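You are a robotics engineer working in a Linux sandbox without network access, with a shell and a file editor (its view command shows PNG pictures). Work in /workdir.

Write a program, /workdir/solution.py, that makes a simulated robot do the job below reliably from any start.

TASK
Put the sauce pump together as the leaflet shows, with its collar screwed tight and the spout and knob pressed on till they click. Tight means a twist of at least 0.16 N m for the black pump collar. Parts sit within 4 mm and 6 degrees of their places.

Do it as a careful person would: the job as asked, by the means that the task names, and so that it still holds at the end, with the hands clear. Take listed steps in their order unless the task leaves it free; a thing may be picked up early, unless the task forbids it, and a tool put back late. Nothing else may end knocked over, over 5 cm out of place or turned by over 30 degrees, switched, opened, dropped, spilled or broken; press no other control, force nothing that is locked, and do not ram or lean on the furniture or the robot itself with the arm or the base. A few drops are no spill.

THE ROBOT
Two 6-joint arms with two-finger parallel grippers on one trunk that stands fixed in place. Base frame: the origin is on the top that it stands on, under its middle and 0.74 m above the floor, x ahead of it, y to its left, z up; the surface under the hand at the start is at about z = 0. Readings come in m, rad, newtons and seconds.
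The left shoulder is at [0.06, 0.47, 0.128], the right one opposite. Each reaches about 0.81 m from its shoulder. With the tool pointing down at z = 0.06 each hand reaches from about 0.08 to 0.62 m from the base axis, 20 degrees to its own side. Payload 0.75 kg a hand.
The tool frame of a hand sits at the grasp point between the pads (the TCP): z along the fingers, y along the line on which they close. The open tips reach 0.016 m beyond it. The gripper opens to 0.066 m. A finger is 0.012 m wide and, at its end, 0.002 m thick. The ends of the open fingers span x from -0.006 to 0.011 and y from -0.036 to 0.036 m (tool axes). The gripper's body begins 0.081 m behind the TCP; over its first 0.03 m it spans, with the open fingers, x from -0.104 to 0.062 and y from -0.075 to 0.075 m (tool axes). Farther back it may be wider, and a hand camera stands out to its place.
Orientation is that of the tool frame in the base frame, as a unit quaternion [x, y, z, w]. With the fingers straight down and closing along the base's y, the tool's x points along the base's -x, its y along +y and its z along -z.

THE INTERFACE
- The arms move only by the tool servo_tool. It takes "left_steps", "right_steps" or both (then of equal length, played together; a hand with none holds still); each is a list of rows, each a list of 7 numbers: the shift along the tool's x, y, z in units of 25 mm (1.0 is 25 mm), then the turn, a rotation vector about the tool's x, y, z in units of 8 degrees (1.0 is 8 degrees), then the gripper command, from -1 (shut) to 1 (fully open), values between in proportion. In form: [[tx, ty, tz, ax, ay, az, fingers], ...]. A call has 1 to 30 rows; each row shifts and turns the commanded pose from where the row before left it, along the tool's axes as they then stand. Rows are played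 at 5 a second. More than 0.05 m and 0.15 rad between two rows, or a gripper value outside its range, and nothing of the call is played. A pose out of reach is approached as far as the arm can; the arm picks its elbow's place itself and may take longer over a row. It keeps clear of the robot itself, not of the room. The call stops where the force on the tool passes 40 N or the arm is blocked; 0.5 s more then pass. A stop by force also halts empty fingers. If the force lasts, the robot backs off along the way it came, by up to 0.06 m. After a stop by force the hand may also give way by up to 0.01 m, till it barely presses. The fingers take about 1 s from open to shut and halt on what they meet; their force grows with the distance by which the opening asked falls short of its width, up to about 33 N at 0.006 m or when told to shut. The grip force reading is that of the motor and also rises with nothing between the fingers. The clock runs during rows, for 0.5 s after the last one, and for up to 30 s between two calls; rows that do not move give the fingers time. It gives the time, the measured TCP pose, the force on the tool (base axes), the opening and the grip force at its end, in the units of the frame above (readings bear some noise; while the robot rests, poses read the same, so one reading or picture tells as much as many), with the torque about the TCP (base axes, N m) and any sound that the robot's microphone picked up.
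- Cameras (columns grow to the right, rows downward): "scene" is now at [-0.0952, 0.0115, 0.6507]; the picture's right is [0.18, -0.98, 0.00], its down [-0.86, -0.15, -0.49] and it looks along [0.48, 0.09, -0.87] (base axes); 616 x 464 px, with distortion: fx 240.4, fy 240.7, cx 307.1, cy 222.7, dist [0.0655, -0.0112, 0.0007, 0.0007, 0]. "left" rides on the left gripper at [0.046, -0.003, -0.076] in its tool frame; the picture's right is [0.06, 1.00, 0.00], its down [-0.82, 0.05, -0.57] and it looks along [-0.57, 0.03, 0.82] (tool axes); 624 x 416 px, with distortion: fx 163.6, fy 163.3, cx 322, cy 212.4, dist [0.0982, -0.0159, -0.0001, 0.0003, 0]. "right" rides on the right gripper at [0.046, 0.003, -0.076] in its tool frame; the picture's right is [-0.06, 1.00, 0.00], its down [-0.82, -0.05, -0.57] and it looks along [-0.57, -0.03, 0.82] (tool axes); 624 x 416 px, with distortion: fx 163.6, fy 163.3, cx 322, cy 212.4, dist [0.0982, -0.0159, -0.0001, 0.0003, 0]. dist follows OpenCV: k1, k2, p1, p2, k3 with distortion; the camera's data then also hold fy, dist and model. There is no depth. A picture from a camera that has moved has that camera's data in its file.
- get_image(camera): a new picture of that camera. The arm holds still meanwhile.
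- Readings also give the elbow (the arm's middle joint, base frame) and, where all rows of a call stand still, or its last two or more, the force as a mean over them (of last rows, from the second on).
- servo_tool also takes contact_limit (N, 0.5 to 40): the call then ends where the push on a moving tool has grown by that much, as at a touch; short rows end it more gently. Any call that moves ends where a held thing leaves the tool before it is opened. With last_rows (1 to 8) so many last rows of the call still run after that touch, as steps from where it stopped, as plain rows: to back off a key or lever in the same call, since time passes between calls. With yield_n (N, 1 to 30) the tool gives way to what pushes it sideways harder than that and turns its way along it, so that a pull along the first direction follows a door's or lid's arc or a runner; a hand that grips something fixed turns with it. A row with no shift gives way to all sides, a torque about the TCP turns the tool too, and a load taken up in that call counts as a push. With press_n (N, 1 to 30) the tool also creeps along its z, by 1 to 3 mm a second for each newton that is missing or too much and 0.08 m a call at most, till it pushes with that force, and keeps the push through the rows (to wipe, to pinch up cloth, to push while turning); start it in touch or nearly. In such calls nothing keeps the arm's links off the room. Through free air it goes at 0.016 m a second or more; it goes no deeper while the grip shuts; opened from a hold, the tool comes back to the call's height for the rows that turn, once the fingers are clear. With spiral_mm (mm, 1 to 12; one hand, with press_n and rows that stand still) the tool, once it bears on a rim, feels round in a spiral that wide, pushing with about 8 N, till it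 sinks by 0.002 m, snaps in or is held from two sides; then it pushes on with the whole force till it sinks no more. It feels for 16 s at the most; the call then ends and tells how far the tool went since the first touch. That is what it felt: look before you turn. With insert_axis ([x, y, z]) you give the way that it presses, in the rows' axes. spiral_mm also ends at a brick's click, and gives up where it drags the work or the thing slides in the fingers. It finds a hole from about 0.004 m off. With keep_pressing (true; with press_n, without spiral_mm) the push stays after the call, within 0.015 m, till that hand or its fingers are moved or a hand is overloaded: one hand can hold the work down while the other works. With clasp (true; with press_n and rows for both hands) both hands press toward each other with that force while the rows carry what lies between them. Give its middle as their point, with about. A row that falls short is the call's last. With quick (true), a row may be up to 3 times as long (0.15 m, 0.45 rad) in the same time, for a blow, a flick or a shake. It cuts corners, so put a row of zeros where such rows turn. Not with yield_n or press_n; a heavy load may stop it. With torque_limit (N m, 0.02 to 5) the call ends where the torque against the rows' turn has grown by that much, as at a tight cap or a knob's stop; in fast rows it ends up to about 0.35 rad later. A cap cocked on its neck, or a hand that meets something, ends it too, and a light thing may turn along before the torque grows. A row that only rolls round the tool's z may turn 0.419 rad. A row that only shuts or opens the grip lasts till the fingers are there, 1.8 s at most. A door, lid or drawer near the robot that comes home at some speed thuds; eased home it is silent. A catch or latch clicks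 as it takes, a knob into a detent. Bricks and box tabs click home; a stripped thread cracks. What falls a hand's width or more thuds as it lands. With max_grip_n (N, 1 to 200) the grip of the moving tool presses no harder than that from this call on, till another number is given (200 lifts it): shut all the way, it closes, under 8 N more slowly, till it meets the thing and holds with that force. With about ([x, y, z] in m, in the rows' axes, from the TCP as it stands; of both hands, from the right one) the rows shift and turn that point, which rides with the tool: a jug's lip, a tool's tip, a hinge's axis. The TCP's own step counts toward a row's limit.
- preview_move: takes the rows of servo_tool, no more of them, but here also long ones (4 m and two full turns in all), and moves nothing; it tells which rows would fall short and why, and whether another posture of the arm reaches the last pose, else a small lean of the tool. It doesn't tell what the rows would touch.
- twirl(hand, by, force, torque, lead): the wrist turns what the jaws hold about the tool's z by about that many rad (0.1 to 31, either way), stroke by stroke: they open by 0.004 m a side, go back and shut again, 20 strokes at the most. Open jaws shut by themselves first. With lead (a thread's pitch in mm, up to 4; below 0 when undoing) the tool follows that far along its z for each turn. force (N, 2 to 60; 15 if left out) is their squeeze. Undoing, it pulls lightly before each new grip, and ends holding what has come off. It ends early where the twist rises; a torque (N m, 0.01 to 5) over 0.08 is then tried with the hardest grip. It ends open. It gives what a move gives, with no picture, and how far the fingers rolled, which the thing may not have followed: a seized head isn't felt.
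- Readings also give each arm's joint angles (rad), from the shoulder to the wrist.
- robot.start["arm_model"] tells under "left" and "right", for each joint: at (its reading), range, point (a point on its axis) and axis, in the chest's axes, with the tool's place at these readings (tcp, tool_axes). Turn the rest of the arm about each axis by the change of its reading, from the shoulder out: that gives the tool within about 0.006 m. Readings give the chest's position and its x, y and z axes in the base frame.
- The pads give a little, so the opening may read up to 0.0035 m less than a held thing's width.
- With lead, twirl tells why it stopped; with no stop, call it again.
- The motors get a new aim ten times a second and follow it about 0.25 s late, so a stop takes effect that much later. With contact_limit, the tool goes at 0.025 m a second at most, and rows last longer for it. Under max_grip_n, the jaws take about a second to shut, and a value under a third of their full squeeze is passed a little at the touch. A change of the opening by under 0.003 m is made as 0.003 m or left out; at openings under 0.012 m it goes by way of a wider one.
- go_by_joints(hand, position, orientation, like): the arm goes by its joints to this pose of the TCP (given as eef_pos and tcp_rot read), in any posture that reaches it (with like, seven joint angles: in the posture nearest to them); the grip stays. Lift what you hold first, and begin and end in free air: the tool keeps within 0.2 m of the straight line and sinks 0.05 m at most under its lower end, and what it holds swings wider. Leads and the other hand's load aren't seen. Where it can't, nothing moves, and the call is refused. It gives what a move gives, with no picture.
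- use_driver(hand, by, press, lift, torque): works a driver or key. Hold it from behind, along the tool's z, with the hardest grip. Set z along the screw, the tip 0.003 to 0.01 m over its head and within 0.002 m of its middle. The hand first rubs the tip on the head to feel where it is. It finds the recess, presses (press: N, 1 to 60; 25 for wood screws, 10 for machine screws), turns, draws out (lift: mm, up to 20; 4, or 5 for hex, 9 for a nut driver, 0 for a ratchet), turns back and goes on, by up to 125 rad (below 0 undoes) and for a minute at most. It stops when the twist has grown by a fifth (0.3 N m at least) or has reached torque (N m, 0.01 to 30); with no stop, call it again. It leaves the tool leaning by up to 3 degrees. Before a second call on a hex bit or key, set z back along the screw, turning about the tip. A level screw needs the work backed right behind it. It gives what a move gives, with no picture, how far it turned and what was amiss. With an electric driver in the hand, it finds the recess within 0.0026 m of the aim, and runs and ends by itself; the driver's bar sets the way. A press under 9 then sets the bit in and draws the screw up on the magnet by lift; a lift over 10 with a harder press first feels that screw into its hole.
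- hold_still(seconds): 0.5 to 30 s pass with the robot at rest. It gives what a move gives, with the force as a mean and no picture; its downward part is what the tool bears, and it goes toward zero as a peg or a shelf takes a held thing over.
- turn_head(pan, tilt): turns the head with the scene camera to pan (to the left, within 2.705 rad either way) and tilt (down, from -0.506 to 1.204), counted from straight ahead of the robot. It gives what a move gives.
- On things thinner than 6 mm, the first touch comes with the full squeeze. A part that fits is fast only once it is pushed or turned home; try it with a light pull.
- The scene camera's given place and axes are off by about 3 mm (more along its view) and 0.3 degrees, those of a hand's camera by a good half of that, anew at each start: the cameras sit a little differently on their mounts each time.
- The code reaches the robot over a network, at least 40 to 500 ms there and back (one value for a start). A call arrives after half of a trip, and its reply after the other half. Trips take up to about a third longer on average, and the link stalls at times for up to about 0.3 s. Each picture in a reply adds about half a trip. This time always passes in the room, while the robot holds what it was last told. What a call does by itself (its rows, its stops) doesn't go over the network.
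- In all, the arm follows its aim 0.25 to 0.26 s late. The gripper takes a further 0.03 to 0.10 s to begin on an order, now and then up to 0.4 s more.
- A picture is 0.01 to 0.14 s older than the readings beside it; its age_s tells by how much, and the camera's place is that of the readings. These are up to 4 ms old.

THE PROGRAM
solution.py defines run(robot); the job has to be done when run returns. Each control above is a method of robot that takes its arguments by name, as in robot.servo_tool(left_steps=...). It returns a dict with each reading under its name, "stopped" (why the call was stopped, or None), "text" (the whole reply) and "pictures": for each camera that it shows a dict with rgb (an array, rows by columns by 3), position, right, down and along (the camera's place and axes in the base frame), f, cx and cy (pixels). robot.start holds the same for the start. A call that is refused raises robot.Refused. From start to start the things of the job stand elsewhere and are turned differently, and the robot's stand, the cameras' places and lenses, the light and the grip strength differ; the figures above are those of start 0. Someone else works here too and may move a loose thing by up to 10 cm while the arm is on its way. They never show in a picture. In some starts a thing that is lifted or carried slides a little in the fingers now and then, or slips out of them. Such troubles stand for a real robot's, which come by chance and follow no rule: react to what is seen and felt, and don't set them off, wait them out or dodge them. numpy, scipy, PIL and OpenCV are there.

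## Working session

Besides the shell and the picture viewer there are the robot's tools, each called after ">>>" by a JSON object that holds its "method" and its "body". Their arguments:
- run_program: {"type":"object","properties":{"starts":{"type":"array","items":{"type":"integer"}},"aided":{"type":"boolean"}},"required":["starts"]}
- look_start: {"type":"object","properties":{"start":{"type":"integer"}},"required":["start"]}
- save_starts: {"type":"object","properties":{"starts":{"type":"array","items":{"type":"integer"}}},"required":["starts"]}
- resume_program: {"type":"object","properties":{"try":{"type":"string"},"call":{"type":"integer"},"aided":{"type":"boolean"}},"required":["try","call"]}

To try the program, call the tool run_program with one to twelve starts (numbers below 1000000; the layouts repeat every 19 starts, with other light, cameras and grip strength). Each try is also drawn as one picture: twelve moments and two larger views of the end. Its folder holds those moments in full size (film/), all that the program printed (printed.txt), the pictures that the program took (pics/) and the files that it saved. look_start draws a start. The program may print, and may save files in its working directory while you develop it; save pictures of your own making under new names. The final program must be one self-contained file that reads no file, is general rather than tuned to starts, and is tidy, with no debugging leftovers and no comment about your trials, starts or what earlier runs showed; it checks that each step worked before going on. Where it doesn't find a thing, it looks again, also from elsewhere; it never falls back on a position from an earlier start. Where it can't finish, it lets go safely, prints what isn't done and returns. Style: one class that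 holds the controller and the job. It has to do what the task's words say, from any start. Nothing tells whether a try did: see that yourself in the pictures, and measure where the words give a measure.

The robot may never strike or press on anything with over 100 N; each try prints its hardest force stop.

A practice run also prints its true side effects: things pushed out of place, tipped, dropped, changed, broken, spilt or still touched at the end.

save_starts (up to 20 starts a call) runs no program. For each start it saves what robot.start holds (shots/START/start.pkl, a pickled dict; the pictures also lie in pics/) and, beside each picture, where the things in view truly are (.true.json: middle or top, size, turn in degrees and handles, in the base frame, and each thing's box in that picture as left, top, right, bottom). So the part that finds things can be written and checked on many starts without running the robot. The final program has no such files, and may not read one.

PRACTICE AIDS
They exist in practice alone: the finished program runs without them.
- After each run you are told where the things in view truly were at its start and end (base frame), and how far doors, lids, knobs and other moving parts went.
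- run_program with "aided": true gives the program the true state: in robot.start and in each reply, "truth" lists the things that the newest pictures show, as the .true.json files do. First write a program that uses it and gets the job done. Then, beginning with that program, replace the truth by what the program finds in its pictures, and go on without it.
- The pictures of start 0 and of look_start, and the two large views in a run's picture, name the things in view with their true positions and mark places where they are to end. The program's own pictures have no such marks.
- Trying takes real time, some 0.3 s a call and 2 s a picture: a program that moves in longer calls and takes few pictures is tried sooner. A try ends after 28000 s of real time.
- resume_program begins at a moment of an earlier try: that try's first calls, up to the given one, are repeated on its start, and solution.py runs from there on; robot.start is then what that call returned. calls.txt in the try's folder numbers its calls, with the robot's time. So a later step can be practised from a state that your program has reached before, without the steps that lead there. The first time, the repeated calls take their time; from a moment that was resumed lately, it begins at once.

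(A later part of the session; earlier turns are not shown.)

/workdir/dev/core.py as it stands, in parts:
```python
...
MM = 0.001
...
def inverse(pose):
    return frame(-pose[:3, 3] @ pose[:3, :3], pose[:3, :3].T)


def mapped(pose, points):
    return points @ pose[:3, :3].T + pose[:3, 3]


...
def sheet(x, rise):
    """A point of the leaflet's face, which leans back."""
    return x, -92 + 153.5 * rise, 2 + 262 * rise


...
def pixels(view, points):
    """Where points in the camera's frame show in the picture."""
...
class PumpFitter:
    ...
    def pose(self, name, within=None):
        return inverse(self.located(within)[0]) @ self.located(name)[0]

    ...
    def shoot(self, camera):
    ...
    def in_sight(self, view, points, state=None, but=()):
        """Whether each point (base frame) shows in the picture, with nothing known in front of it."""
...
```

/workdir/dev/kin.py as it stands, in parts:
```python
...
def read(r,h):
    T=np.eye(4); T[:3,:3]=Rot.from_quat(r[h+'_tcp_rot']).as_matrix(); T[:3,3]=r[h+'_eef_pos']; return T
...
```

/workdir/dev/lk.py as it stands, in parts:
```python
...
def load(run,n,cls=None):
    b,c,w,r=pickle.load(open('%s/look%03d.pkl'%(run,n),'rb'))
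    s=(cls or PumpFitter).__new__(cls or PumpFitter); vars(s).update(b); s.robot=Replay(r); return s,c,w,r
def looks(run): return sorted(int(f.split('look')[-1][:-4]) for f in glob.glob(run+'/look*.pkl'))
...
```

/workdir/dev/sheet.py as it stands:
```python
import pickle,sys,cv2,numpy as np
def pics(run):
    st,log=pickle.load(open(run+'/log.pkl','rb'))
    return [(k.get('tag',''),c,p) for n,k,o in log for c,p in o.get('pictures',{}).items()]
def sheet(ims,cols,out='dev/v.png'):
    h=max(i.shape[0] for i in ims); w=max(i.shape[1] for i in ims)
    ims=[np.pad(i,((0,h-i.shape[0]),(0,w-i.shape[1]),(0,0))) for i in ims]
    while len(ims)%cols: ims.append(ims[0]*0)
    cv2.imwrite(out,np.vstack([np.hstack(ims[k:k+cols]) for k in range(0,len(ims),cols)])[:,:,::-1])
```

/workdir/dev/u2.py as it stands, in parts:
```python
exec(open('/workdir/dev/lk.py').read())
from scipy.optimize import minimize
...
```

```bash
cd /workdir; cat src/f_motion.py src/g_plan.py
```

```text
    # ----------------------------------------------------------------------------------- motion

    def play(self, hand, aims):
        """Sends the motors' aim through these poses, five a second."""
        rows = []
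        for aim in aims:
            step = untwist(inverse(self.aims[hand]) @ aim) / spread(25, 8)
            rows.append([*step.tolist(), float(2 * self.grips[hand] / FULL_OPENING - 1)])
            self.aims[hand] = aim
        for first in range(0, len(rows), 30):
            reply = self.note(self.robot.servo_tool(**{hand + "_steps": rows[first:first + 30]}))
            if reply["stopped"] or "out of reach" in reply["text"]:
                self.lose_aim(hand)
            if reply["stopped"]:
                break
        return reply

    def aim_for(self, hand, joints):
        return joints + self.trims[hand] + servo_offset(hand, joints, self.load(hand), self.ways[hand])

    def lose_aim(self, hand):
        """After the robot has moved the aim by itself, it is known only roughly."""
        self.astray.add(hand)
        self.ways[hand][:] = self.trims[hand][:] = 0
        self.aims[hand] = chain(hand, self.aim_for(hand, self.joints[hand]))[0]

    def regain_aim(self, hand):
        """Sets the aim outright, where the tool hangs in free air."""
        self.lose_aim(hand)
        aim = self.aims[hand]
        self.note(self.robot.go_by_joints(hand=hand, position=aim[:3, 3].tolist(),
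                                          orientation=Rotation.from_matrix(aim[:3, :3]).as_quat().tolist(),
                                          like=np.insert(self.joints[hand], 2, 0).tolist()))
        self.astray.discard(hand)

    def glide(self, hand, path, speed, free=True):
        """Moves through joint angles, aiming ahead by the sag and friction. In free air, what is missed trims the aim."""
        path = np.array(path)
        tools = [chain(hand, joints)[0] for joints in path]
        steps = np.array([untwist(inverse(a) @ b) for a, b in zip(tools, tools[1:])])
        turning = min(0.45, 4.5 * speed)
        times = np.r_[0, np.cumsum(np.max([np.linalg.norm(steps[:, :3], axis=1) / speed,
                                           np.linalg.norm(steps[:, 3:], axis=1) / turning,
                                           np.abs(np.diff(path, axis=0)).max(1) / 0.6], axis=0))]
        shares = np.linspace(0, 1, int(5 * times[-1]) + 3)
        shares = (shares - np.sin(2 * np.pi * shares) / (4 * np.pi)) * times[-1]
        path = np.array([np.interp(shares, times, column) for column in path.T]).T
        aims = []
        for before, joints in zip(path, path[1:]):
            self.ways[hand] = np.clip(self.ways[hand] + (joints - before) / 0.0015, -1, 1)
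            aims.append(chain(hand, self.aim_for(hand, joints))[0])
        reply = self.play(hand, aims + aims[-1:])
        if reply["stopped"] and free:
            raise Trouble(f"the {hand} arm was stopped: {reply['stopped']}")
        if free:
            self.trims[hand] += np.clip(path[-1] - self.joints[hand], -0.02, 0.02)
        return reply

    def straight(self, hand, start, end):
        """Joint angles along a straight move of the tool, or None where it leaves the arm's reach."""
        step = untwist(inverse(start) @ end)
        count = int(max(np.linalg.norm(step[:3]) / 0.01, np.linalg.norm(step[3:]) / 0.08)) + 2
        path = [self.joints_for(hand, start @ twist(step * share), 0.04) for share in np.linspace(0, 1, count)]
        if any(joints is None for joints in path) or np.abs(np.diff(path, axis=0)).max() > 0.5:
            return None
        return path

    def slide(self, hand, tool, speed=0.04, start=None):
        """Moves the tool straight to a pose; through free air, unless it goes on from an earlier goal (start)."""
        path = self.straight(hand, self.pose(hand) if start is None else start, tool)
        if path is None:
            raise Trouble(f"a pose is out of the {hand} arm's reach")
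        return self.glide(hand, path, speed, start is None)

    def stir(self, hand, tool, radius):
        """Moves the aim once round a pose, level, so that a part which bears on a rim drops in."""
        angles = np.linspace(0, 2 * np.pi, 25)[:, None]
        offsets = radius * np.vstack([(0, 0, 0), np.c_[np.cos(angles), np.sin(angles), 0 * angles], (0, 0, 0)])
        self.trace(hand, [shifted(tool, offset) for offset in offsets], 0.006)

    def trace(self, hand, tools, speed, free=False):
        """Moves through poses that lie close together."""
        path = [self.joints_for(hand, tool, 0.06) for tool in tools]
        if any(joints is None for joints in path):
            raise Trouble(f"a pose is out of the {hand} arm's reach")
        return self.glide(hand, path, speed, free)

    def bear(self, hand, force, tool=None):
        """Presses straight down with this force (N), at a pose or where the tool stands."""
        joints = self.joints[hand] if tool is None else self.joints_for(hand, tool, 0.1)
        aim = chain(hand, joints + self.trims[hand]
                    + servo_offset(hand, joints, self.load(hand) - force / 9.81, self.ways[hand]))[0]
        return self.play(hand, [between(self.aims[hand], aim, share) for share in (0.25, 0.5, 0.75, 1, 1, 1)])

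    def twist_on(self, hand):
        """The twist (N m) against a clockwise turn about the vertical, from the wrist's last motor."""
        axis = self.read_pose(hand)[:3, 2]
        return np.dot(self.readings[hand + "_torque"], axis) / axis[2]

    def room(self, hand, path, opening=None, carried=None, but=()):
        """The least gap between an arm, with what it carries (name, pose in the tool), and the rest, along a path."""
        rows = []
        for joints in path:
            balls = self.balls(hand, joints, opening)
            if carried:
                skin = mapped(self.true_tool(hand, joints)[0] @ carried[1], SHAPES[carried[0]].skin)
                balls = np.vstack([balls, np.c_[skin, np.zeros(len(skin))]])
            rows.append(balls)
        balls = np.vstack(rows)
        gaps = self.gap(balls[:, :3], (*but, carried and carried[0]))
        if None not in but:
            gaps = np.minimum(gaps, balls[:, 2])
        return (gaps - balls[:, 3]).reshape(len(rows), -1).min(1)

    def travel(self, hand, tool):
        """Goes to a pose by a way that keeps clear of everything."""
        if hand in self.astray:
            self.regain_aim(hand)
        name, start, goal = self.held(hand), self.joints[hand], self.joints_for(hand, tool, 0.04)
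        if goal is None:
            raise Trouble(f"a pose is out of the {hand} arm's reach")
        carried = name and (name, self.pose(name, hand))
        opening = max(self.grips[hand], self.readings[hand + "_gripper_width"])
        ends = self.room(hand, [start, goal], opening, carried)

        def raised(pose, by, back):
            return self.straight(hand, pose, shifted(pose, by * UP - back * pose[:3, 2])) if by + back else []

        def ways():
            lifts = [(0, 0), (0.04, 0), (0, 0.04), (0.09, 0), (0.05, 0.05), (0.16, 0), (0.1, 0.08)]
            outs, ins = ([(sum(lift), path) for lift in lifts for path in [raised(pose, *lift)] if path is not None]
                         for pose in (self.pose(hand), tool))
            pairs = sorted(((a + b, out, into[::-1]) for a, out in outs for b, into in ins), key=lambda pair: pair[0])
            for _, out, into in pairs:
                yield [start, *out, *into, goal]
            for _ in range(150):
                _, out, into = pairs[self.random.integers(len(pairs))]
                via = (start + goal) / 2 + self.random.normal([0, -0.25, 0, 0, -0.1, 0], [0.4, 0.3, 0.3, 0.3, 0.3, 0.6])
                yield [start, *out, np.clip(via, LOWEST, HIGHEST), *into, goal]

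        best = (-np.inf, None)
        for way in ways():
            path = [start] + [joints for a, b in zip(way, way[1:])
                              for joints in np.linspace(a, b, int(np.abs(b - a).max() / 0.05) + 2)[1:]]
            places = np.array([self.true_tool(hand, joints)[0][:3, 3] for joints in path])
            wanted = np.minimum(0.03, np.minimum(*(gap - 0.001 + 0.15 * np.linalg.norm(places - place, axis=1)
                                                   for gap, place in zip(ends, places[[0, -1]]))))
            margin = (self.room(hand, path, opening, carried) - wanted).min()
            best = max(best, (margin, path), key=lambda pair: pair[0])
            if margin > -0.001:
                break
        if best[0] < -0.012:
            raise Trouble(f"no clear way was found for the {hand} arm")
        self.glide(hand, best[1], 0.1 if name else 0.14)

    def squeeze(self, hand, opening):
        """Sets the fingers, and gives the opening that they come to."""
        self.grips[hand] = opening
        self.play(hand, [self.aims[hand]] * 7)
        return self.readings[hand + "_gripper_width"]

    def park(self, hand):
        """Takes a hand out of the way of the other, and out of the scene camera's view."""
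        rest = frame((0.26, 0.5 * SIDE[hand], 0.33), pointing(0, 0))
        if np.linalg.norm(self.pose(hand)[:3, 3] - rest[:3, 3]) > 0.05:
            self.travel(hand, rest)

    # --------------------------------------------------------------------------------- planning

    @staticmethod
    def grasp(name, heading, tilt):
        """The tool's pose in a part's frame."""
        return frame(PARTS[name].grip, pointing(heading, tilt)) @ frame(-PAD)

    def reach_cost(self, hand, tool, lift):
        """How awkward it is to work at a pose, to rise from it and to back away from it (inf: impossible)."""
        costs = []
        for pose in (tool, shifted(tool, lift * UP), tool @ frame(-STANDOFF * UP)):
            joints = self.joints_for(hand, pose)
            if joints is None:
                return np.inf
            near_limits = (1 - np.minimum(joints - LOWEST, HIGHEST - joints) / [0.3, 0.3, 0.4, 0.5, 0.3, 0.3]).clip(0)
            costs.append((near_limits ** 2).sum() + joints ** 2 @ [0, 0, 0, 0.2, 0, 0.02])
        return max(costs)

    def crowding_cost(self, hand, tool, lift, name, pose, own):
        """How near the arm comes to other things when it works on a part at this pose (inf: it would touch)."""
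        opening, carried = PARTS[name].opening, (name, inverse(tool) @ pose)
        path = [self.joints_for(hand, shifted(tool, by * UP)) for by in (0, lift / 2, lift)]
        path += [self.joints_for(hand, tool @ frame(-by * UP)) for by in (STANDOFF / 2, STANDOFF)]
        if any(joints is None for joints in path):
            return np.inf
        balls = self.balls(hand, path[0], opening)
        from_part = clearance(SHAPES[name], mapped(inverse(pose), balls[:, :3])) - balls[:, 3]
        if min(from_part.min(), self.room(hand, path, opening, but=[name]).min()) < -0.001:
            return np.inf
        gap = min(self.room(hand, path, opening, but=[name, *own, None]).min(),
                  self.room(hand, path[2:3], opening, carried, but=[*own, None])[0] + 0.01)
        return 2 * max(0, 1 - gap / 0.03) ** 2

    def plan(self, name, goals, hands=tuple(SIDE), start=None):
        """The best way to take a part to one of the goals (pose, lift, things it may touch), or None."""
        spec, start = PARTS[name], self.pose(name) if start is None else start
        headings, options = np.arange(0, 360, 15) * DEG, []
        for hand in hands:
            for tilt in np.arange(0, 61, 7.5) * DEG:
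                grasps = [self.grasp(name, heading, tilt) for heading in headings]
                picks = [self.reach_cost(hand, start @ grasp, spec.lift) + spec.swing * np.cos(heading) ** 2
                         + 3 * (tilt - spec.tilt) ** 2 for grasp, heading in zip(grasps, headings)]
                for goal in goals if min(picks) < np.inf else ():
                    puts = [self.reach_cost(hand, goal.pose @ grasp, goal.lift) + goal.cost for grasp in grasps]
                    options += [(picks[a] + puts[b], hand, tilt, a, b, goal) for a in range(len(headings))
                                for b in ([a] if SHAPES[name].period else range(len(headings)))
                                if picks[a] + puts[b] < np.inf]
        crowding, best = {}, Bag(cost=np.inf)
        for cost, hand, tilt, a, b, goal in sorted(options, key=lambda option: option[0]):
            if cost > best.cost:
                break
            for index, pose, lift, own in ((a, start, spec.lift, [self.parents[name]]), (b, goal.pose, goal.lift, goal.own)):
                key = (hand, tilt, index, id(pose))
                if key not in crowding and cost < np.inf:
                    crowding[key] = self.crowding_cost(hand, pose @ self.grasp(name, headings[index], tilt), lift, name, pose, own)
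                cost += crowding.get(key, 0)
            if cost < best.cost:
                best = Bag(cost=cost, hand=hand, grasp=self.grasp(name, headings[a], tilt), goal=goal,
                           spin=frame(axes=turn(2, headings[b] - headings[a])), tilt=tilt, heading=headings[a])
        return best if best.cost < np.inf else None

    def stroke(self):
        """The hand and the run of grasps that turn the collar clockwise best."""
        pose, best = self.pose("collar"), (-np.inf, None, None)
        for hand in SIDE:
            for tilt in np.arange(0, 31, 6) * DEG:
                run = []
                for heading in np.arange(540, 0, -15) * DEG:
                    tool = pose @ self.grasp("collar", heading, tilt)
                    cost = self.reach_cost(hand, tool, 0) + 0.5 * tilt
                    if cost < np.inf:
                        cost += self.crowding_cost(hand, tool, 0, "collar", pose, self.family("well"))
                    joints = self.joints_for(hand, tool)
                    if cost == np.inf or run and np.abs(joints - run[-1][2]).max() > 0.5:
                        run = []
                    if cost < np.inf:
                        run = run[-14:] + [(heading, cost, joints)]
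                    for first in range(len(run) - 2):
                        merit = np.log(run[first][0] - heading) - 2 * max(cost for _, cost, _ in run[first:])
                        if merit > best[0]:
                            best = (merit, hand, [self.grasp("collar", angle, tilt)
                                                  for angle in np.arange(run[first][0], heading - DEG, -STROKE_STEP)])
        if best[1] is None:
            raise Trouble("neither hand can turn the collar")
        return best[1:]

    def seats(self, name):
        """Where a part may go. The well takes the body either way round: the cost is that of the later steps."""
        spec = PARTS[name]
        own = [thing for thing in self.family("well") if thing != name]
        goals = []
        for yaw in (0, np.pi) if name == "body" else (0,):
            anchor = frame(axes=turn(2, yaw)) @ spec.seat
            pose = self.pose(spec.base) @ anchor
            barrel = mapped(pose, PARTS["body"].grip)
            cost = 10 * max(0, min(np.linalg.norm((barrel - place)[:2]) for place in SHOULDER.values()) - 0.48)
            goals.append(Bag(pose=pose, anchor=anchor, lift=spec.clear + 0.02, own=own, cost=cost * (name == "body")))
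        return goals
```

```bash
cd /workdir; cat src/h_steps.py; cat dev/dbg.py dev/x2.py dev/tools.py; cat dev/sum.sh dev/tr.py dev/ol.py dev/lk.py dev/ed.py
```

```text
    # ---------------------------------------------------------------------------------- seeking

    def lose(self, name):
        """Forgets where a thing is, but not where to begin the search for it."""
        self.traces[name] = self.pose(name)[:3, 3]
        del self.parents[name]

    def missing(self):
        return [name for name in SOUGHT if name not in self.parents and name not in self.stowed]

    def seek(self, view):
        """Seeks in a picture what is missing: round its last place, if it had one."""
        for name in self.missing():
            self.find(view, name, (*self.traces[name][:2], 0.14) if name in self.traces else WORKTOP)

    def survey(self):
        """Finds everything, and lets both hands look round so that their errors become known."""
        for hand in SIDE:
            self.park(hand)
        self.note(self.robot.turn_head(pan=0.0, tilt=1.02))
        self.seek(self.shoot("scene"))
        for hand, side in SIDE.items():
            for x, y, z, heading, tilt in LOOKOUTS:
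                self.travel(hand, frame((x, side * y, z), pointing(side * heading * DEG, tilt * DEG)))
                self.seek(self.look(hand))
            self.park(hand)

    def muster(self, needed):
        """Makes sure that the places of these things are known."""
        for camera in (*SIDE, "scene"):
            if any(name not in self.parents for name in needed):
                self.seek(self.shoot(camera))
        if any(name not in self.parents for name in needed):
            self.survey()
        for name in needed:
            if name not in self.parents:
                raise Trouble(f"the {name} was not found")

    def sight(self, hand, name, *others):
        """Looks at a thing and at what carries it; it must be where it is expected."""
        root = self.root(name)
        view = self.look(hand, *dict.fromkeys((root, name, *others)))
        verdicts = [view.verdicts[kin] for kin in self.family(root) if kin in view.verdicts]
        if np.mean(verdicts or 0) < SURE:
            self.lose(root)
            raise Trouble(f"the {root} is not where it was expected")
        return view

    # ------------------------------------------------------------------------------------ steps

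    def approach(self, hand, name, grasp):
        """Brings the open fingers round a part, looking on the way."""
        self.grips[hand] = PARTS[name].opening

        def tool(back):
            return self.pose(name) @ grasp @ frame(-back * UP)

        self.park(OTHER[hand])
        self.travel(hand, tool(STANDOFF))
        self.sight(hand, name)
        self.slide(hand, tool(0.028))
        self.sight(hand, name)
        self.slide(hand, tool(0.006))
        self.slide(hand, tool(0))
        self.sight(hand, name)

    def close_on(self, hand, name):
        if not -0.006 < self.squeeze(hand, 0) - PARTS[name].width < 0.003:
            raise Trouble(f"the fingers missed the {name}")

    def let_go(self, hand, name):
        self.bear(hand, 0)
        self.squeeze(hand, PARTS[name].opening)
        self.slide(hand, self.pose(hand) @ frame(-STANDOFF * UP), start=self.pose(hand))

    def pick(self, name, way):
        hand = way.hand
        self.approach(hand, name, way.grasp)
        self.close_on(hand, name)
        self.attach(name, hand)
        self.stowed.discard(name)
        self.cov = self.loosened(name, spread((1, 2, 0.7), (1.5, 1.5, 2)))
        self.slide(hand, shifted(self.pose(hand), PARTS[name].lift * UP), start=self.pose(hand))
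        self.look(hand, name)

    def lower(self, name, way):
        """Carries a held part over its place and lowers it till it is in; stirs it where it catches."""
        hand, spec = way.hand, PARTS[name]

        def seat():
            return self.pose(spec.base) @ way.goal.anchor @ way.spin

        def tool(height):
            return shifted(seat(), height * UP) @ inverse(self.pose(name, hand))

        def height():
            return self.pose(name)[2, 3] - seat()[2, 3]

        self.travel(hand, tool(spec.clear + 0.02))
        self.sight(hand, "well", name)
        for stop in (spec.clear + 0.006, spec.entry + 0.006)[spec.clear == spec.entry:]:
            self.slide(hand, tool(stop))
            self.sight(hand, "well", name)
        level, stirs = spec.entry + 0.002, 0
        self.slide(hand, tool(level))
        while True:
            before, level = height(), level - 0.004
            self.trace(hand, [tool(level + 0.004), tool(level)], 0.02)
            if height() - level < (0.003 if before - height() < 0.0015 else 0.007):
                continue
            # The lid's lip can only be told from the well's rim by stirring.
            if height() < 0.003 and (stirs or name != "lid"):
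                break
            stirs += 1
            if stirs > 4:
                raise Trouble(f"the {name} does not go into its place")
            self.trace(hand, [tool(level), tool(height() - 0.003)], 0.02)
            level = height() - 0.003
            self.stir(hand, tool(level), 0.001 + 0.001 * stirs)

    def press(self, hand, name):
        """Presses a held part down, harder and harder, till it clicks."""
        start = tool = self.pose(hand)
        for force in range(10, 55, 4):
            if self.clicks or self.readings[hand + "_contact_force"][2] > 31:
                break
            self.bear(hand, force, tool)
            tool = shifted(tool, (start - self.pose(hand))[:3, 3] * [0.7, 0.7, 0])
        self.bear(hand, 0)
        if not self.clicks:
            raise Trouble(f"the {name} does not click")

    def screw(self):
        """Turns the collar down its thread, stroke by stroke, till it is tight."""
        hand, grasps = self.stroke()
        self.approach(hand, "collar", grasps[0])
        turned = 0.0
        while turned < 1.5 * THREAD_LENGTH / THREAD_LEAD:
            self.close_on(hand, "collar")
            tools = [shifted(self.pose("collar") @ grasp, -THREAD_LEAD * STROKE_STEP * count * UP)
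                     for count, grasp in enumerate(grasps)]
            count, tight = 0, False
            while count < len(tools) - 1 and not tight:
                # The steps are short once the twist begins to rise.
                steps = 1 if self.twist_on(hand) > 0.17 else 5
                self.trace(hand, tools[count:count + steps + 1], 0.1)
                count, tight = min(count + steps, len(tools) - 1), self.twist_on(hand) > TIGHT
            turned += count * STROKE_STEP
            sunk = min(THREAD_LEAD * count * STROKE_STEP, self.anchors["collar"][2, 3] - PARTS["collar"].seat[2, 3] + THREAD_LENGTH)
            self.anchors["collar"] = shifted(self.anchors["collar"], -sunk * UP)
            self.cov = self.loosened("collar", spread((0.1, 0.1, 0.5), 0.1))
            self.cov = self.loosened("body", BODY_PLAY)
            if tight:
                break
            self.squeeze(hand, PARTS["collar"].opening)
            self.trace(hand, [self.pose("collar") @ grasp for grasp in grasps[::-1]], 0.2, True)
            self.sight(hand, "collar")
            self.slide(hand, self.pose("collar") @ grasps[0])
        self.let_go(hand, "collar")
        self.sight(hand, "collar")
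        if not tight:
            raise Trouble("the collar does not get tight")

    def fit(self, name):
        spec = PARTS[name]
        self.muster(["well", name])
        way = self.plan(name, self.seats(name))
        self.pick(name, way)
        self.clicks = 0
        self.lower(name, way)
        if name in ("spout", "knob"):
            self.press(way.hand, name)
        self.look(way.hand, name)
        self.put(name, spec.base, frame(spec.seat[:3, 3], turn(2, yaw_of(self.pose(name, spec.base)))), spread(0.7, (0.7, 0.7, 1.5)))
        self.cov = self.loosened("body", BODY_PLAY)
        self.let_go(way.hand, name)
        self.sight(way.hand, name)
        if name == "collar":
            self.screw()

    def recover(self):
        for hand in SIDE:
            name = self.held(hand)
            if name:
                raise Trouble("no recovery")
            if self.grips[hand] == 0:
                self.squeeze(hand, FULL_OPENING)
            if self.pose(hand)[2, 3] < 0.2:
                self.slide(hand, self.pose(hand) @ frame(-0.04 * UP))

    def assemble(self):
        self.survey()
        for name in PARTS:
            for _ in range(4):
                try:
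                    self.fit(name)
                    break
                except Trouble as trouble:
                    print("Setback:", trouble)
                    self.recover()
            else:
                print("Not done:", name)
                break
        for hand in SIDE:
            self.park(hand)


def run(robot):
    PumpFitter(robot).assemble()

import functools, traceback
class Tap:
    """passes calls on to the robot and logs them"""
    def __init__(s,robot): s.r=robot; s.start=robot.start; s.Refused=robot.Refused; s.n=0; s.f=open('log.txt','w'); s.truth={}; s.depth=0; s.t=0
    def say(s,*a): print('%3d %5.0f %s'%(s.n,s.t,' '*s.depth),*a,file=s.f,flush=True)
    def __getattr__(s,k):
        def call(**kw):
            o=getattr(s.r,k)(**kw); s.n+=1; s.t=o.get('time_s',s.t); s.last=o
            extra=[l for l in o.get('text','').split('\n') if l.strip() and not l.startswith(('left_','right_','time_s','chest','head pan')) and 'joints allow' not in l]
            if k!='get_image' and (o.get('stopped') or extra): s.say('>>',k,o.get('stopped'),' / '.join(extra)[:500])
            return o
        return call
def brief(a):
    if isinstance(a,(str,int)): return str(a)
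    if isinstance(a,float): return '%.4g'%a
    if isinstance(a,np.ndarray) and a.shape==(4,4): return '[%s y%.0f l%.1f]'%(' '.join('%.1f'%v for v in a[:3,3]/MM),yaw_of(a)/DEG,lean_of(a)/DEG)
    if isinstance(a,Bag): return '{'+' '.join('%s=%s'%(k,brief(v/DEG if k in('tilt','heading') else v)) for k,v in vars(a).items() if k in('cost','hand','tilt','heading'))+'}'
    if a is None or isinstance(a,(bool,np.bool_)): return str(a)
    return '.'
QUIET=set('read_pose note follow held load known family true_tool joints_for located pose put attach loosened shoot balls in_sight marks projected guesses refined fitted accept hue verdicts sightings gap play aim_for lose_aim straight room grasp reach_cost crowding_cost seats look glide trace bear slide sight seek squeeze root missing twist_on muster close_on'.split())
class Dbg(PumpFitter):
    def __init__(s,robot):
        super().__init__(Tap(robot)); s.say=s.robot.say
    def look(s,camera,*watched):
        before=s.snapshot(); v=super().look(camera,*watched); n=s.robot.n; tr=s.robot.last.get('truth',[])
        pickle.dump((before,camera,watched,s.robot.last),open('look%03d.pkl'%n,'wb'))
        cv2.imwrite('o%03d.jpg'%n,overlay(s,v)[:,:,::-1],[1,88])
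        e=truth_error(s,tr); ref=e.get('well',np.zeros(5))*[1,1,0,0,0]
        s.say('look',camera,' '.join('%s:%.2f'%kv for kv in v.verdicts.items()),'| err',show({k:a-ref for k,a in e.items() if k in watched and k!='well'}))
        for k in watched:
            p=s.parents.get(k)
            if p in SIDE: s.say('   in hand',k,'grip pt',np.round(mapped(s.pose(k,p),PARTS[k].grip)/MM,1),'axis',np.round(s.pose(k,p)[:3,2],3),'world',brief(s.pose(k)))
            elif p: s.say('   on',p,k,brief(s.pose(k,p)))
        return v
    def snapshot(s):
        import copy
        return copy.deepcopy({k:({a:b for a,b in v.items() if a not in('pictures','truth')} if k=='readings' else v) for k,v in vars(s).items() if k not in('robot','say')})
    def glide(s,hand,path,speed,free=True):
        r=super().glide(hand,path,speed,free); a=chain(hand,path[-1])[0]; b=s.read_pose(hand)
        s.say('glide' if free else 'push ',hand,'z %.1f'%(s.pose(hand)[2,3]/MM),'err',np.round((b[:3,3]-a[:3,3])/MM,1),'%.1f'%(np.linalg.norm(untwist(inverse(a)@b)[3:])/DEG),'F',np.array(r[hand+'_contact_force']),'w %.1f'%(r[hand+'_gripper_width']/MM),'T %.2f'%s.twist_on(hand)); return r
    def bear(s,hand,force,tool=None):
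        r=super().bear(hand,force,tool); s.say('bear',force,brief(s.pose(hand)),'F',np.array(r[hand+'_contact_force']),'T',np.array(r[hand+'_torque']),'w %.1f'%(r[hand+'_gripper_width']/MM),[(NAMES[t['name']],t['centre'],t['tilt']) for t in r.get('truth',[]) if NAMES[t['name']] in ('plunger',s.held(hand))]); return r
    def play(s,hand,aims):
        r=super().play(hand,aims); pickle.dump((s.robot.n,hand,s.aims[hand],s.joints[hand],r[hand+'_contact_force'],r[hand+'_torque'],s.load(hand),hand in s.astray,s.ways[hand].copy(),s.trims[hand].copy(),s.grips[hand]),open('motor.pkl','ab')); return r
    def squeeze(s,hand,*a,**k):
        w=super().squeeze(hand,*a,**k); s.say('squeeze',hand,*map(brief,a),'-> %.1f'%(w/MM),s.readings[hand+'_gripper_force']); return w
def wrap(name):
    f=getattr(PumpFitter,name)
    def g(s,*a,**k):
        s.say(name,*map(brief,a)); s.robot.depth+=1; t=time.process_time()
        if s.robot.depth<=3: pickle.dump(s.snapshot(),open('state%03d.pkl'%s.robot.n,'wb'))
        try: r=f(s,*a,**k)
        except Exception as e: s.robot.depth-=1; s.say('!!',name,repr(e)); raise
        s.robot.depth-=1
        if r is not None: s.say('=',name,brief(r),'%.1fs'%(time.process_time()-t),'%.2f'%s.merit if name=='find' else '')
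        return r
    setattr(Dbg,name,g)
for _n,_f in list(vars(PumpFitter).items()):
    if callable(_f) and not isinstance(_f,staticmethod) and not _n.startswith('_') and _n not in QUIET: wrap(_n)
def resumed(robot,path):
    s=Dbg.__new__(Dbg); d=pickle.load(open(path,'rb')); vars(s).update(d[0] if isinstance(d,tuple) else d); s.robot=Tap(robot); s.say=s.robot.say; s.robot.n=int(path[-7:-4]); return s

def run(robot):
    s=Dbg(robot)
    try: s.assemble()
    except Exception as e: s.say(traceback.format_exc()); print('CRASH',repr(e))
    s.say('END',[(NAMES[t['name']],t['centre'],t['yaw'],t['tilt']) for t in s.robot.last.get('truth',[])])
# ---- practice only
import pickle, time, json
np.set_printoptions(precision=4, suppress=True, linewidth=200)
NAMES={'steel sauce well':'well','pump body':'body','pump lid':'lid','pump plunger':'plunger','black pump collar':'collar','pump spout':'spout','red pump knob':'knob','pump parts holder':'holder','leaflet':'leaflet'}
CENTRE={'well':(0,0,.0475),'body':(0,0,.057),'lid':(0,0,.012),'plunger':(0,0,.072),'collar':(0,0,.01),'spout':(.0375,0,.015),'knob':(0,0,.014),'holder':(0,0,.026),'leaflet':(0,0,.1325)}
def truth_error(s,things,names=None):
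    out={}
    for t in things:
        n=NAMES.get(t['name'])
        if n in s.parents and (names is None or n in names):
            T=s.pose(n); p=SHAPES[n].period
            dy=(yaw_of(T)-t['yaw']*DEG+p/2)%p-p/2 if p else 0
            out[n]=np.r_[(mapped(T,np.array(CENTRE[n]))-t['centre'])/MM,dy/DEG,lean_of(T)/DEG-t['tilt']]
    return out
def show(e): return ' '.join('%s(%s)'%(n,' '.join('%.1f'%a for a in v)) for n,v in e.items())
def overlay(s,view,k=2,names=None):
    im=cv2.resize(view.rgb.astype(np.uint8),None,fx=k,fy=k,interpolation=cv2.INTER_CUBIC)
    names=names or s.known()
    if not names: return im
    m=s.marks(view,names,s.state)
    if len(m.points):
        p=s.projected(view,m,s.state); v=getattr(view,'verdicts',{})
        for u,o in zip(p.places,m.owners):
            q=v.get(names[o]); col=(0,255,255) if q is None else (0,255,0) if q>SURE else (255,0,255)
            cv2.circle(im,tuple(int(a) for a in np.round(((u+.5)*k-.5)*8)),8,col,-1,cv2.LINE_AA,3)
    return im
#!/bin/bash
for d in "$@"; do echo "== $d"; grep '>>\|!!\|= plan\|= find False' $d/log.txt | grep -v '!! fit\|!! assemble\|!! approach\|!! pick\|!! lower.*lower' | sed 's/  */ /g' | cut -c1-200; done
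import sys,glob,pickle
sys.path.insert(0,'/workdir/dev')
import core,types
sys.modules['<run_path>']=core
import __main__
run=sys.argv[1]; keys=sys.argv[2].split(','); lo=int(sys.argv[3]) if len(sys.argv)>3 else 0; hi=int(sys.argv[4]) if len(sys.argv)>4 else 9999
for f in sorted(glob.glob(run+'/look*.pkl')):
    n=int(f[-7:-4])
    if lo<=n<=hi:
        b,c,w,r=pickle.load(open(f,'rb'))
        print(n,' | '.join('%s %s y%s t%s'%(k,t['centre'],t['yaw'],t['tilt']) for k in keys for t in r.get('truth',[]) if t['name'].endswith(k)))
import sys,cv2,numpy as np
sys.path.insert(0,'/workdir/dev')
from sheet import sheet as tile
run=sys.argv[1]; ims=[]
for n in sys.argv[2:]:
    im=cv2.imread('%s/o%03d.jpg'%(run,int(n)))[:,:,::-1].copy(); im=im[40:680,224:1024].copy() if im.shape[0]==832 else cv2.resize(im,(800,640)); cv2.putText(im,n,(10,30),0,1,(255,255,0),2); ims.append(im)
tile(ims,2,'/workdir/dev/v.png')
import sys,glob,pickle,importlib
sys.path.insert(0,'/workdir/dev')
exec(open('/workdir/dev/core.py').read()); exec(open('/workdir/dev/tools.py').read())
from sheet import sheet as tile
class Replay:
    def __init__(s,r): s.r=r
    def get_image(s,camera): return s.r
def load(run,n,cls=None):
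    b,c,w,r=pickle.load(open('%s/look%03d.pkl'%(run,n),'rb'))
    s=(cls or PumpFitter).__new__(cls or PumpFitter); vars(s).update(b); s.robot=Replay(r); return s,c,w,r
def looks(run): return sorted(int(f.split('look')[-1][:-4]) for f in glob.glob(run+'/look*.pkl'))
def crop(s,v,name,k=5,size=500,marks=True):
    P=mapped(inverse(s.pose(v.eye))@s.pose(name),SHAPES[name].skin); u=pixels(v,P); c=(u.min(0)+u.max(0))/2; k=min(k*2,size*0.85/max(np.ptp(u,axis=0)))
    M=np.array([[k,0,size/2-k*c[0]],[0,k,size/2-k*c[1]]]); im=cv2.warpAffine(v.rgb.astype(np.uint8),M,(size,size),flags=cv2.INTER_CUBIC)
    if marks:
        m=s.marks(v,[name],s.state)
        if len(m.points):
            for p in s.projected(v,m,s.state).places: cv2.circle(im,tuple(int(a) for a in np.round((M@[*p,1])*8)),10,(0,255,0),-1,cv2.LINE_AA,3)
    return im
class Ed:
    def __init__(s,f): s.f='/workdir/'+f; s.s=open(s.f).read()
    def rep(s,a,b,n=1):
        assert s.s.count(a)==n,(s.f,a,s.s.count(a)); s.s=s.s.replace(a,b); open(s.f,'w').write(s.s); return s
    def cut(s,a,b,new):
        i=s.s.index(a); j=s.s.index(b,i+1) if b else len(s.s); s.s=s.s[:i]+new+s.s[j:]; open(s.f,'w').write(s.s); return s
```

View /workdir/start0/pics/000_scene.png

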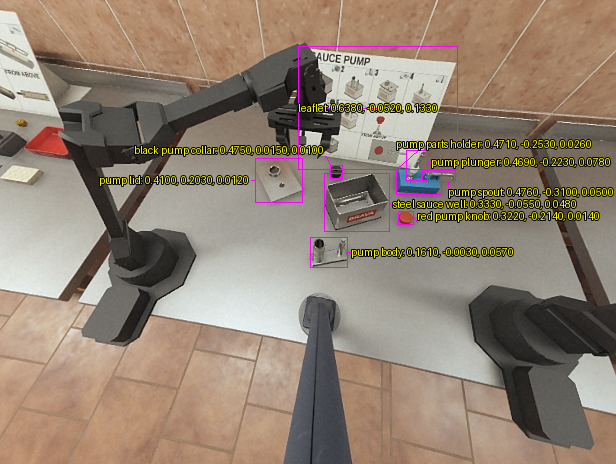

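```bash
cd /workdir; ls runs/016_start1 | head -30; cat runs/016_start1/log.txt | cut -c1-210 | sed -n 1,140p
```

```text
calls.txt
film
film.png
log.txt
look008.pkl
look010.pkl
look012.pkl
look015.pkl
look017.pkl
look019.pkl
look022.pkl
look024.pkl
look027.pkl
look030.pkl
look032.pkl
look034.pkl
look036.pkl
look044.pkl
look048.pkl
look050.pkl
look052.pkl
look055.pkl
look058.pkl
look060.pkl
look062.pkl
look064.pkl
look079.pkl
look083.pkl
look086.pkl
look088.pkl
  0     0  assemble
  0     0   survey
  0     0    park left
  0     0     travel left [260.0 500.0 330.0 y0 l180.0]
  0     0      regain_aim left
  2     5      glide left z 331.4 err [-0.3  0.7  1.4] 0.5 F [ 5.1 -0.5  4.3] w 66.0 T 0.01
  2     5    park right
  2     5     travel right [260.0 -500.0 330.0 y0 l180.0]
  2     5      regain_aim right
  4    10      glide right z 331.2 err [-0.2  1.8  1.2] 0.3 F [ 5.2 -1.3  4. ] w 66.0 T 0.01
  6    11    find {} well .
  6    11    = find True 1.4s 0.72
  6    11    find {} holder .
  6    11    = find True 3.7s 0.86
  6    11    find {} knob .
  6    11    = find True 0.3s 0.77
  6    11    find {} collar .
  6    11    = find True 0.4s 0.82
  6    11    find {} lid .
  6    11    = find True 2.8s 0.85
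  6    11    find {} body .
  6    11    = find True 1.9s 0.85
  6    11    find {} leaflet .
  6    11    = find True 0.6s 0.79
  6    11    travel left [200.0 250.0 300.0 y0 l180.0]
  7    26     glide left z 298.2 err [-0.4 -0.5 -1.8] 0.6 F [-2.5  4.1 -5.9] w 66.0 T -0.01
  8    26    look left well:0.87 leaflet:0.88 body:0.81 lid:0.83 | err 
  8    26    travel left [280.0 160.0 290.0 y-100 l165.0]
  9    31     glide left z 290.7 err [-2.5 -0.9  0.6] 0.3 F [-4.9  4.5 -3.9] w 66.0 T 0.02
 10    31    look left well:0.90 holder:0.89 leaflet:0.90 body:0.83 lid:0.82 spout:0.66 knob:0.89 | err 
 10    31    travel left [300.0 100.0 280.0 y-50 l175.0]
 11    35     glide left z 279.1 err [ 2.9  2.3 -1. ] 0.4 F [-5.7 10.1 -6.6] w 66.0 T -0.05
 12    35    look left well:0.86 holder:0.88 leaflet:0.85 body:0.85 lid:0.71 plunger:0.81 spout:0.82 knob:0.88 | err 
 12    35    park left
 12    35     travel left [260.0 500.0 330.0 y0 l180.0]
 13    40      glide left z 331.3 err [ 2.4 -0.3  1.3] 0.4 F [ 3.2 -0.1  3.8] w 66.0 T 0.04
 13    40    travel right [200.0 -250.0 300.0 y0 l180.0]
 14    43     glide right z 298.4 err [ 1.1 -1.1 -1.6] 0.2 F [-3.1 -5.1 -4.2] w 66.0 T -0.01
 15    43    look right well:0.85 holder:0.83 leaflet:0.84 lid:0.75 plunger:0.77 collar:0.87 spout:0.66 | err 
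 15    43    travel right [280.0 -160.0 290.0 y100 l165.0]
 16    48     glide right z 289.8 err [ 1.7  0.9 -0.2] 0.3 F [-3.6 -5.  -4.6] w 66.0 T 0.02
 17    48    look right well:0.85 leaflet:0.87 body:0.79 lid:0.71 collar:0.86 knob:0.87 | err 
 17    48    travel right [300.0 -100.0 280.0 y50 l175.0]
 18    51     glide right z 281.1 err [-0.2 -2.9  1.3] 0.3 F [ -7.2 -11.1  -7.3] w 66.0 T -0.01
 19    51    look right well:0.80 holder:0.85 leaflet:0.85 body:0.74 lid:0.71 plunger:0.78 collar:0.88 spout:0.76 knob:0.88 | err 
 19    51    park right
 19    51     travel right [260.0 -500.0 330.0 y0 l180.0]
 20    56      glide right z 331.6 err [ 2.7 -2.1  1.5] 0.2 F [ 5.4 -0.4  5.3] w 66.0 T -0.00
 20    56   fit body
 20    56    plan body .
 20    56    = plan {cost=0.1086 hand=left tilt=15 heading=90} 0.2s 
 20    56    pick body {cost=0.1086 hand=left tilt=15 heading=90}
 20    56     approach left body [-31.0 -0.7 105.2 y90 l165.0]
 20    56      park right
 20    56      travel left [476.4 169.9 158.3 y-106 l165.0]
 21    62       glide left z 159.6 err [-1.   1.1  1.3] 0.6 F [-10.1   5.1  -2.4] w 47.9 T 0.01
 22    62      look left holder:0.87 leaflet:0.86 body:0.83 lid:0.85 plunger:0.84 collar:0.86 spout:0.81 knob:0.86 | err body(1.2 0.1 0.0 -0.2 0.0)
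 23    64      glide left z 131.6 err [-0.5  1.1 -0.6] 0.4 F [ 1.3 -0.8  3.1] w 47.9 T 0.02
 24    64      look left well:0.81 holder:0.87 leaflet:0.79 body:0.84 lid:0.82 plunger:0.85 collar:0.86 spout:0.83 knob:0.85 | err body(1.1 0.0 0.0 -0.2 0.0)
 25    67      glide left z 112.3 err [ 0.3 -1.6  1.4] 0.2 F [ 1.3 -0.9  2. ] w 47.9 T -0.01
 26    68      glide left z 103.5 err [-1.2 -0.7 -1.6] 0.6 F [ 2.8 -2.2  2.3] w 47.9 T -0.02
 27    68      look left well:0.84 holder:0.87 leaflet:0.76 body:0.83 lid:0.81 plunger:0.86 collar:0.88 spout:0.82 knob:0.88 | err body(1.0 0.0 0.0 -0.3 0.0)
 28    71     squeeze left 0 -> 29.8 31.4
 29    73     push  left z 128.7 err [ 0.3  1.1 -4.2] 0.6 F [ 1.9 -1.  -8.6] w 29.8 T -0.06
 30    73     look left holder:0.86 leaflet:0.82 body:0.84 lid:0.82 plunger:0.87 spout:0.80 | err body(0.7 0.0 0.3 -0.4 -0.4)
 30    73        in hand body grip pt [ 2.  -0.   7.2] axis [-0.255  0.001 -0.967] world [442.1 164.3 26.3 y164 l0.6]
 30    73    lower body {cost=0.1086 hand=left tilt=15 heading=90}
 30    73     travel left [212.4 -13.3 219.5 y-12 l165.2]
 31    81      glide left z 213.6 err [-2.3  0.  -5.8] 0.4 F [  3.7 -16.4   0.3] w 29.8 T -0.07
 32    81     look left well:0.86 leaflet:0.85 body:0.86 lid:0.83 collar:0.87 | err body(0.5 -0.2 -0.0 -0.7 0.2)
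 32    81        in hand body grip pt [ 2.1 -0.   7.1] axis [-0.254  0.002 -0.967] world [202.6 -44.0 110.0 y-102 l0.2]
 33    83     glide left z 205.3 err [-1.1  0.7 -0.1] 0.2 F [  2.8 -12.7  -1.9] w 29.8 T -0.04
 34    83     look left well:0.85 leaflet:0.86 body:0.86 lid:0.82 collar:0.88 | err body(0.9 -0.4 -0.1 0.3 0.3)
 34    83        in hand body grip pt [2.2 0.  7. ] axis [-0.253  0.002 -0.967] world [205.1 -43.2 102.9 y-102 l0.3]
 35    87     glide left z 138.8 err [ 0.8 -1.3  2.3] 0.4 F [ 1.1 -0.1  0. ] w 29.8 T -0.03
 36    87     look left well:0.87 leaflet:0.86 body:0.84 lid:0.84 collar:0.73 | err body(1.1 -0.5 0.4 -0.1 0.2)
 36    87        in hand body grip pt [ 2.2 -0.   7. ] axis [-0.253  0.002 -0.967] world [207.0 -45.6 36.4 y-101 l0.2]
 37    89     glide left z 131.1 err [ 1.2  0.4 -1.3] 0.3 F [ 1.7 -6.3 -2.8] w 29.8 T -0.03
 38    90     push  left z 129.2 err [0.6 0.8 0.9] 0.2 F [ 0.6 -2.5 -0.6] w 29.8 T -0.01
 39    91     push  left z 125.1 err [0.7 0.9 0.8] 0.1 F [ 0.5 -1.8 -0.2] w 29.8 T -0.04
 40    92     push  left z 121.9 err [0.3 0.4 1.5] 0.1 F [-0.8  1.2 -1.1] w 29.8 T -0.05
 41    94     push  left z 119.1 err [0.3 0.9 2.7] 0.2 F [-0.5 -0.9 -0.4] w 29.8 T -0.00
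 42    95     push  left z 114.7 err [ 0.4 -0.1  2.3] 0.1 F [-0.9  0.2  3.3] w 29.8 T -0.03
 43    96     push  left z 114.6 err [ 0.5 -0.2  6.2] 0.4 F [-0.3 -2.8  9.8] w 29.8 T -0.01
 44    96    look left well:0.84 leaflet:0.87 body:0.84 lid:0.80 | err body(0.7 -0.2 -0.1 0.3 0.4)
 44    96       in hand body grip pt [2.1 0.  7.1] axis [-0.254  0.002 -0.967] world [207.0 -44.4 11.9 y-102 l0.4]
 44    96    let_go left body
 45    99     bear 0 [212.4 -13.7 114.3 y-13 l165.1] F [-1.8  5.7 -2.7] T [-0.31 -0.1  -0.06] w 29.8 [('plunger', [0.478, -0.255, 0.078], 0)]
 46   102     squeeze left 0.048 -> 47.8 0.1
 47   104     push  left z 173.9 err [ 1.4 -0.2  6.1] 0.8 F [ 1.1 -2.4 -4.1] w 47.8 T 0.00
 48   104    look left well:0.85 leaflet:0.89 body:0.86 lid:0.82 collar:0.87 knob:0.86 | err body(0.7 -0.1 0.5 -0.4 0.1)
 48   104       on well body [-0.2 0.3 12.5 y-180 l0.1]
 48   104   fit lid
 48   104    plan lid .
 48   104    = plan {cost=0.0931 hand=left tilt=15 heading=90} 0.2s 
 48   104    pick lid {cost=0.0931 hand=left tilt=15 heading=90}
 48   104     approach left lid [-31.0 -0.7 29.7 y90 l165.0]
 48   104      park right
 48   104      travel left [211.9 175.6 82.8 y-112 l165.0]
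 49   111       glide left z 88.8 err [ 0.2 -2.9  5.6] 0.5 F [-0.1 -0.7  3.3] w 63.8 T -0.02
 50   111      look left well:0.87 body:0.87 lid:0.80 | err lid(-0.2 0.3 0.0 -0.1 0.0)
 51   114      glide left z 57.1 err [2.2 1.7 0.2] 0.3 F [ 1.1 -0.3  3.4] w 63.8 T -0.06
 52   114      look left well:0.86 body:0.87 lid:0.80 | err lid(-0.2 0.3 0.0 -0.0 0.0)
 53   116      glide left z 34.0 err [-1.6  0.9 -1.6] 0.2 F [ 0.6 -1.   4.3] w 63.8 T -0.03
 54   117      glide left z 29.9 err [-0.3  0.6  0.2] 0.1 F [-2.4  5.2  1.2] w 63.8 T -0.07
 55   117      look left well:0.88 lid:0.81 | err lid(-0.2 0.3 0.0 -0.0 0.0)
 56   120     squeeze left 0 -> 43.5 30.4
 57   122     push  left z 60.1 err [ 0.3 -1.1 -0.1] 0.6 F [-0.1 -1.3 -7.6] w 43.5 T 0.01
 58   122     look left well:0.85 body:0.84 lid:0.75 | err lid(-0.0 -0.1 0.3 0.4 0.1)
 58   122        in hand lid grip pt [ 1.9 -0.2 10.3] axis [-0.26  -0.004 -0.965] world [178.9 172.0 30.3 y157 l0.1]
 58   122    lower lid {cost=0.0931 hand=left tilt=15 heading=90}
 58   122     travel left [211.1 -13.1 177.5 y-14 l164.9]
 59   129      glide left z 176.2 err [ 0.9 -1.  -1.7] 0.3 F [  3.1 -12.7   0.6] w 43.5 T -0.05
 60   129     look left well:0.88 leaflet:0.90 lid:0.83 knob:0.85 | err lid(0.5 -0.5 -0.0 -0.5 0.1)
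 60   129        in hand lid grip pt [ 1.9 -0.2 10.4] axis [-0.26  -0.004 -0.966] world [206.5 -44.4 146.0 y-101 l0.1]
 61   132     glide left z 164.0 err [-0.1 -0.1  0.5] 0.2 F [  3.2 -11.8  -0.2] w 43.5 T -0.04
 62   132     look left well:0.88 leaflet:0.90 body:0.89 lid:0.84 | err lid(0.6 -0.2 0.3 -0.4 0.1)
 62   132        in hand lid grip pt [ 1.9 -0.1 10.4] axis [-0.26  -0.003 -0.966] world [205.6 -44.1 134.3 y-101 l0.1]
 63   134     glide left z 151.7 err [-1.1  0.1 -2.9] 0.2 F [ 0.   1.3 -0.3] w 43.5 T -0.03
 64   134     look left well:0.88 leaflet:0.85 body:0.86 lid:0.81 | err lid(0.7 0.6 0.4 0.3 0.2)
 64   134        in hand lid grip pt [ 1.9 -0.1 10.4] axis [-0.26  -0.003 -0.966] world [204.8 -43.3 121.4 y-102 l0.2]
 65   136     glide left z 149.7 err [-1.5  0.5 -0.9] 0.4 F [-1.7  4.  -1.6] w 43.5 T -0.02
 66   137     push  left z 147.5 err [-1.1 -1.2  0.9] 0.3 F [-0.2  0.5  0.8] w 43.5 T -0.00
 67   138     push  left z 143.0 err [-0.8 -0.9  0.4] 0.3 F [0.3 0.6 0.3] w 43.5 T -0.08
 68   139     push  left z 140.3 err [-0.5 -1.5  1.7] 0.3 F [-1.3  0.2  0.8] w 43.5 T -0.02
 69   141     push  left z 138.2 err [-0.4 -2.   3.6] 0.5 F [-0.2 -1.9  1.7] w 43.5 T -0.03
 70   142     push  left z 137.6 err [ 0.6 -1.9  6.9] 0.7 F [ 0.1 -3.6 10.5] w 43.5 T -0.05
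 71   143     push  left z 140.1 err [ 0.3 -1.7  5.2] 0.5 F [ 0.2 -2.  -4.1] w 43.5 T -0.01
 71   143     stir left [210.9 -13.1 137.3 y-14 l164.9] 0.002
 72   147      push  left z 139.6 err [ 1.7 -0.8  2.3] 0.3 F [  2.2 -10.3  -2.4] w 43.5 T -0.03
 73   148     push  left z 134.2 err [ 1.6 -0.1  0.8] 0.3 F [ 1.3 -5.  -0.2] w 43.5 T -0.03
 74   150     push  left z 131.7 err [1.5 0.2 2.4] 0.3 F [ 0.5 -1.   1.2] w 43.5 T 0.00
 75   151     push  left z 128.4 err [ 1.4 -0.6  3. ] 0.4 F [-0.6  0.   1.3] w 43.5 T -0.03
 76   152     push  left z 124.1 err [ 1.6 -0.9  2.8] 0.3 F [0.4 0.3 1.1] w 43.5 T -0.05
 77   154     push  left z 119.4 err [1.2 0.  2.1] 0.2 F [ 0.3 -2.5  1.4] w 43.5 T -0.03
 78   155     push  left z 118.2 err [ 1.4 -0.2  4.8] 0.4 F [ 0.4 -3.1  8.9] w 43.5 T 0.00
 79   155    look left well:0.85 leaflet:0.90 body:0.85 lid:0.76 | err lid(0.9 -0.3 0.4 -0.5 0.4)
 79   155       in hand lid grip pt [ 1.8 -0.1 10.5] axis [-0.261 -0.004 -0.965] world [206.9 -44.2 88.4 y-101 l0.4]
 79   155    let_go left lid
 80   157     bear 0 [212.2 -13.3 118.0 y-15 l164.5] F [-1.1  1.8  0.6] T [-0.13  0.09  0.  ] w 43.5 [('plunger', [0.478, -0.255, 0.078], 0)]
```

```bash
cd /workdir; cat > dev/lf.py <<'EOF'
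exec(open('/workdir/dev/lk.py').read())
import __main__,types
m=types.ModuleType('<run_path>'); m.__dict__.update(globals()); sys.modules['<run_path>']=m
ims=[]
for run in sys.argv[1:]:
    best=None
    for n in looks(run):
        s,c,w,r=load(run,n)
        if 'leaflet' not in s.parents: continue
        v=s.shoot(c)
        g=np.mgrid[0:1:20j,-210:210:30j]; P=np.stack(sheet(g[1],g[0]),-1).reshape(-1,3)*MM
        W=mapped(s.pose('leaflet'),P+[0,-0.002,0.001]); seen=s.in_sight(v,W,but=['leaflet'])
        cam=s.pose(v.eye); d=np.linalg.norm(W-cam[:3,3],axis=1)
        nrm=s.pose('leaflet')[:3,:3]@[0,-0.863,0.505]
        q=(seen*np.abs((cam[:3,3]-W)@nrm)/d**3).sum()*seen.mean()**3
        if best is None or q>best[0]: best=(q,n,s,v)
    q,n,s,v=best
    g=np.mgrid[1:0:560j,-210:210:780j]; P=np.stack(sheet(g[1],g[0]),-1)*MM
    u=pixels(v,mapped(inverse(s.pose(v.eye))@s.pose('leaflet'),P)).astype(np.float32)
    im=cv2.remap(v.rgb.astype(np.uint8),u,None,cv2.INTER_CUBIC); cv2.putText(im,run[-10:]+' %d'%n,(400,30),0,0.8,(255,0,0),2); ims.append(im)
tile(ims,2,'/workdir/dev/v.png')
EOF
python3 dev/lf.py runs/016_start0 runs/016_start1 runs/016_start2 runs/016_start3
```

```text
(no output)
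```

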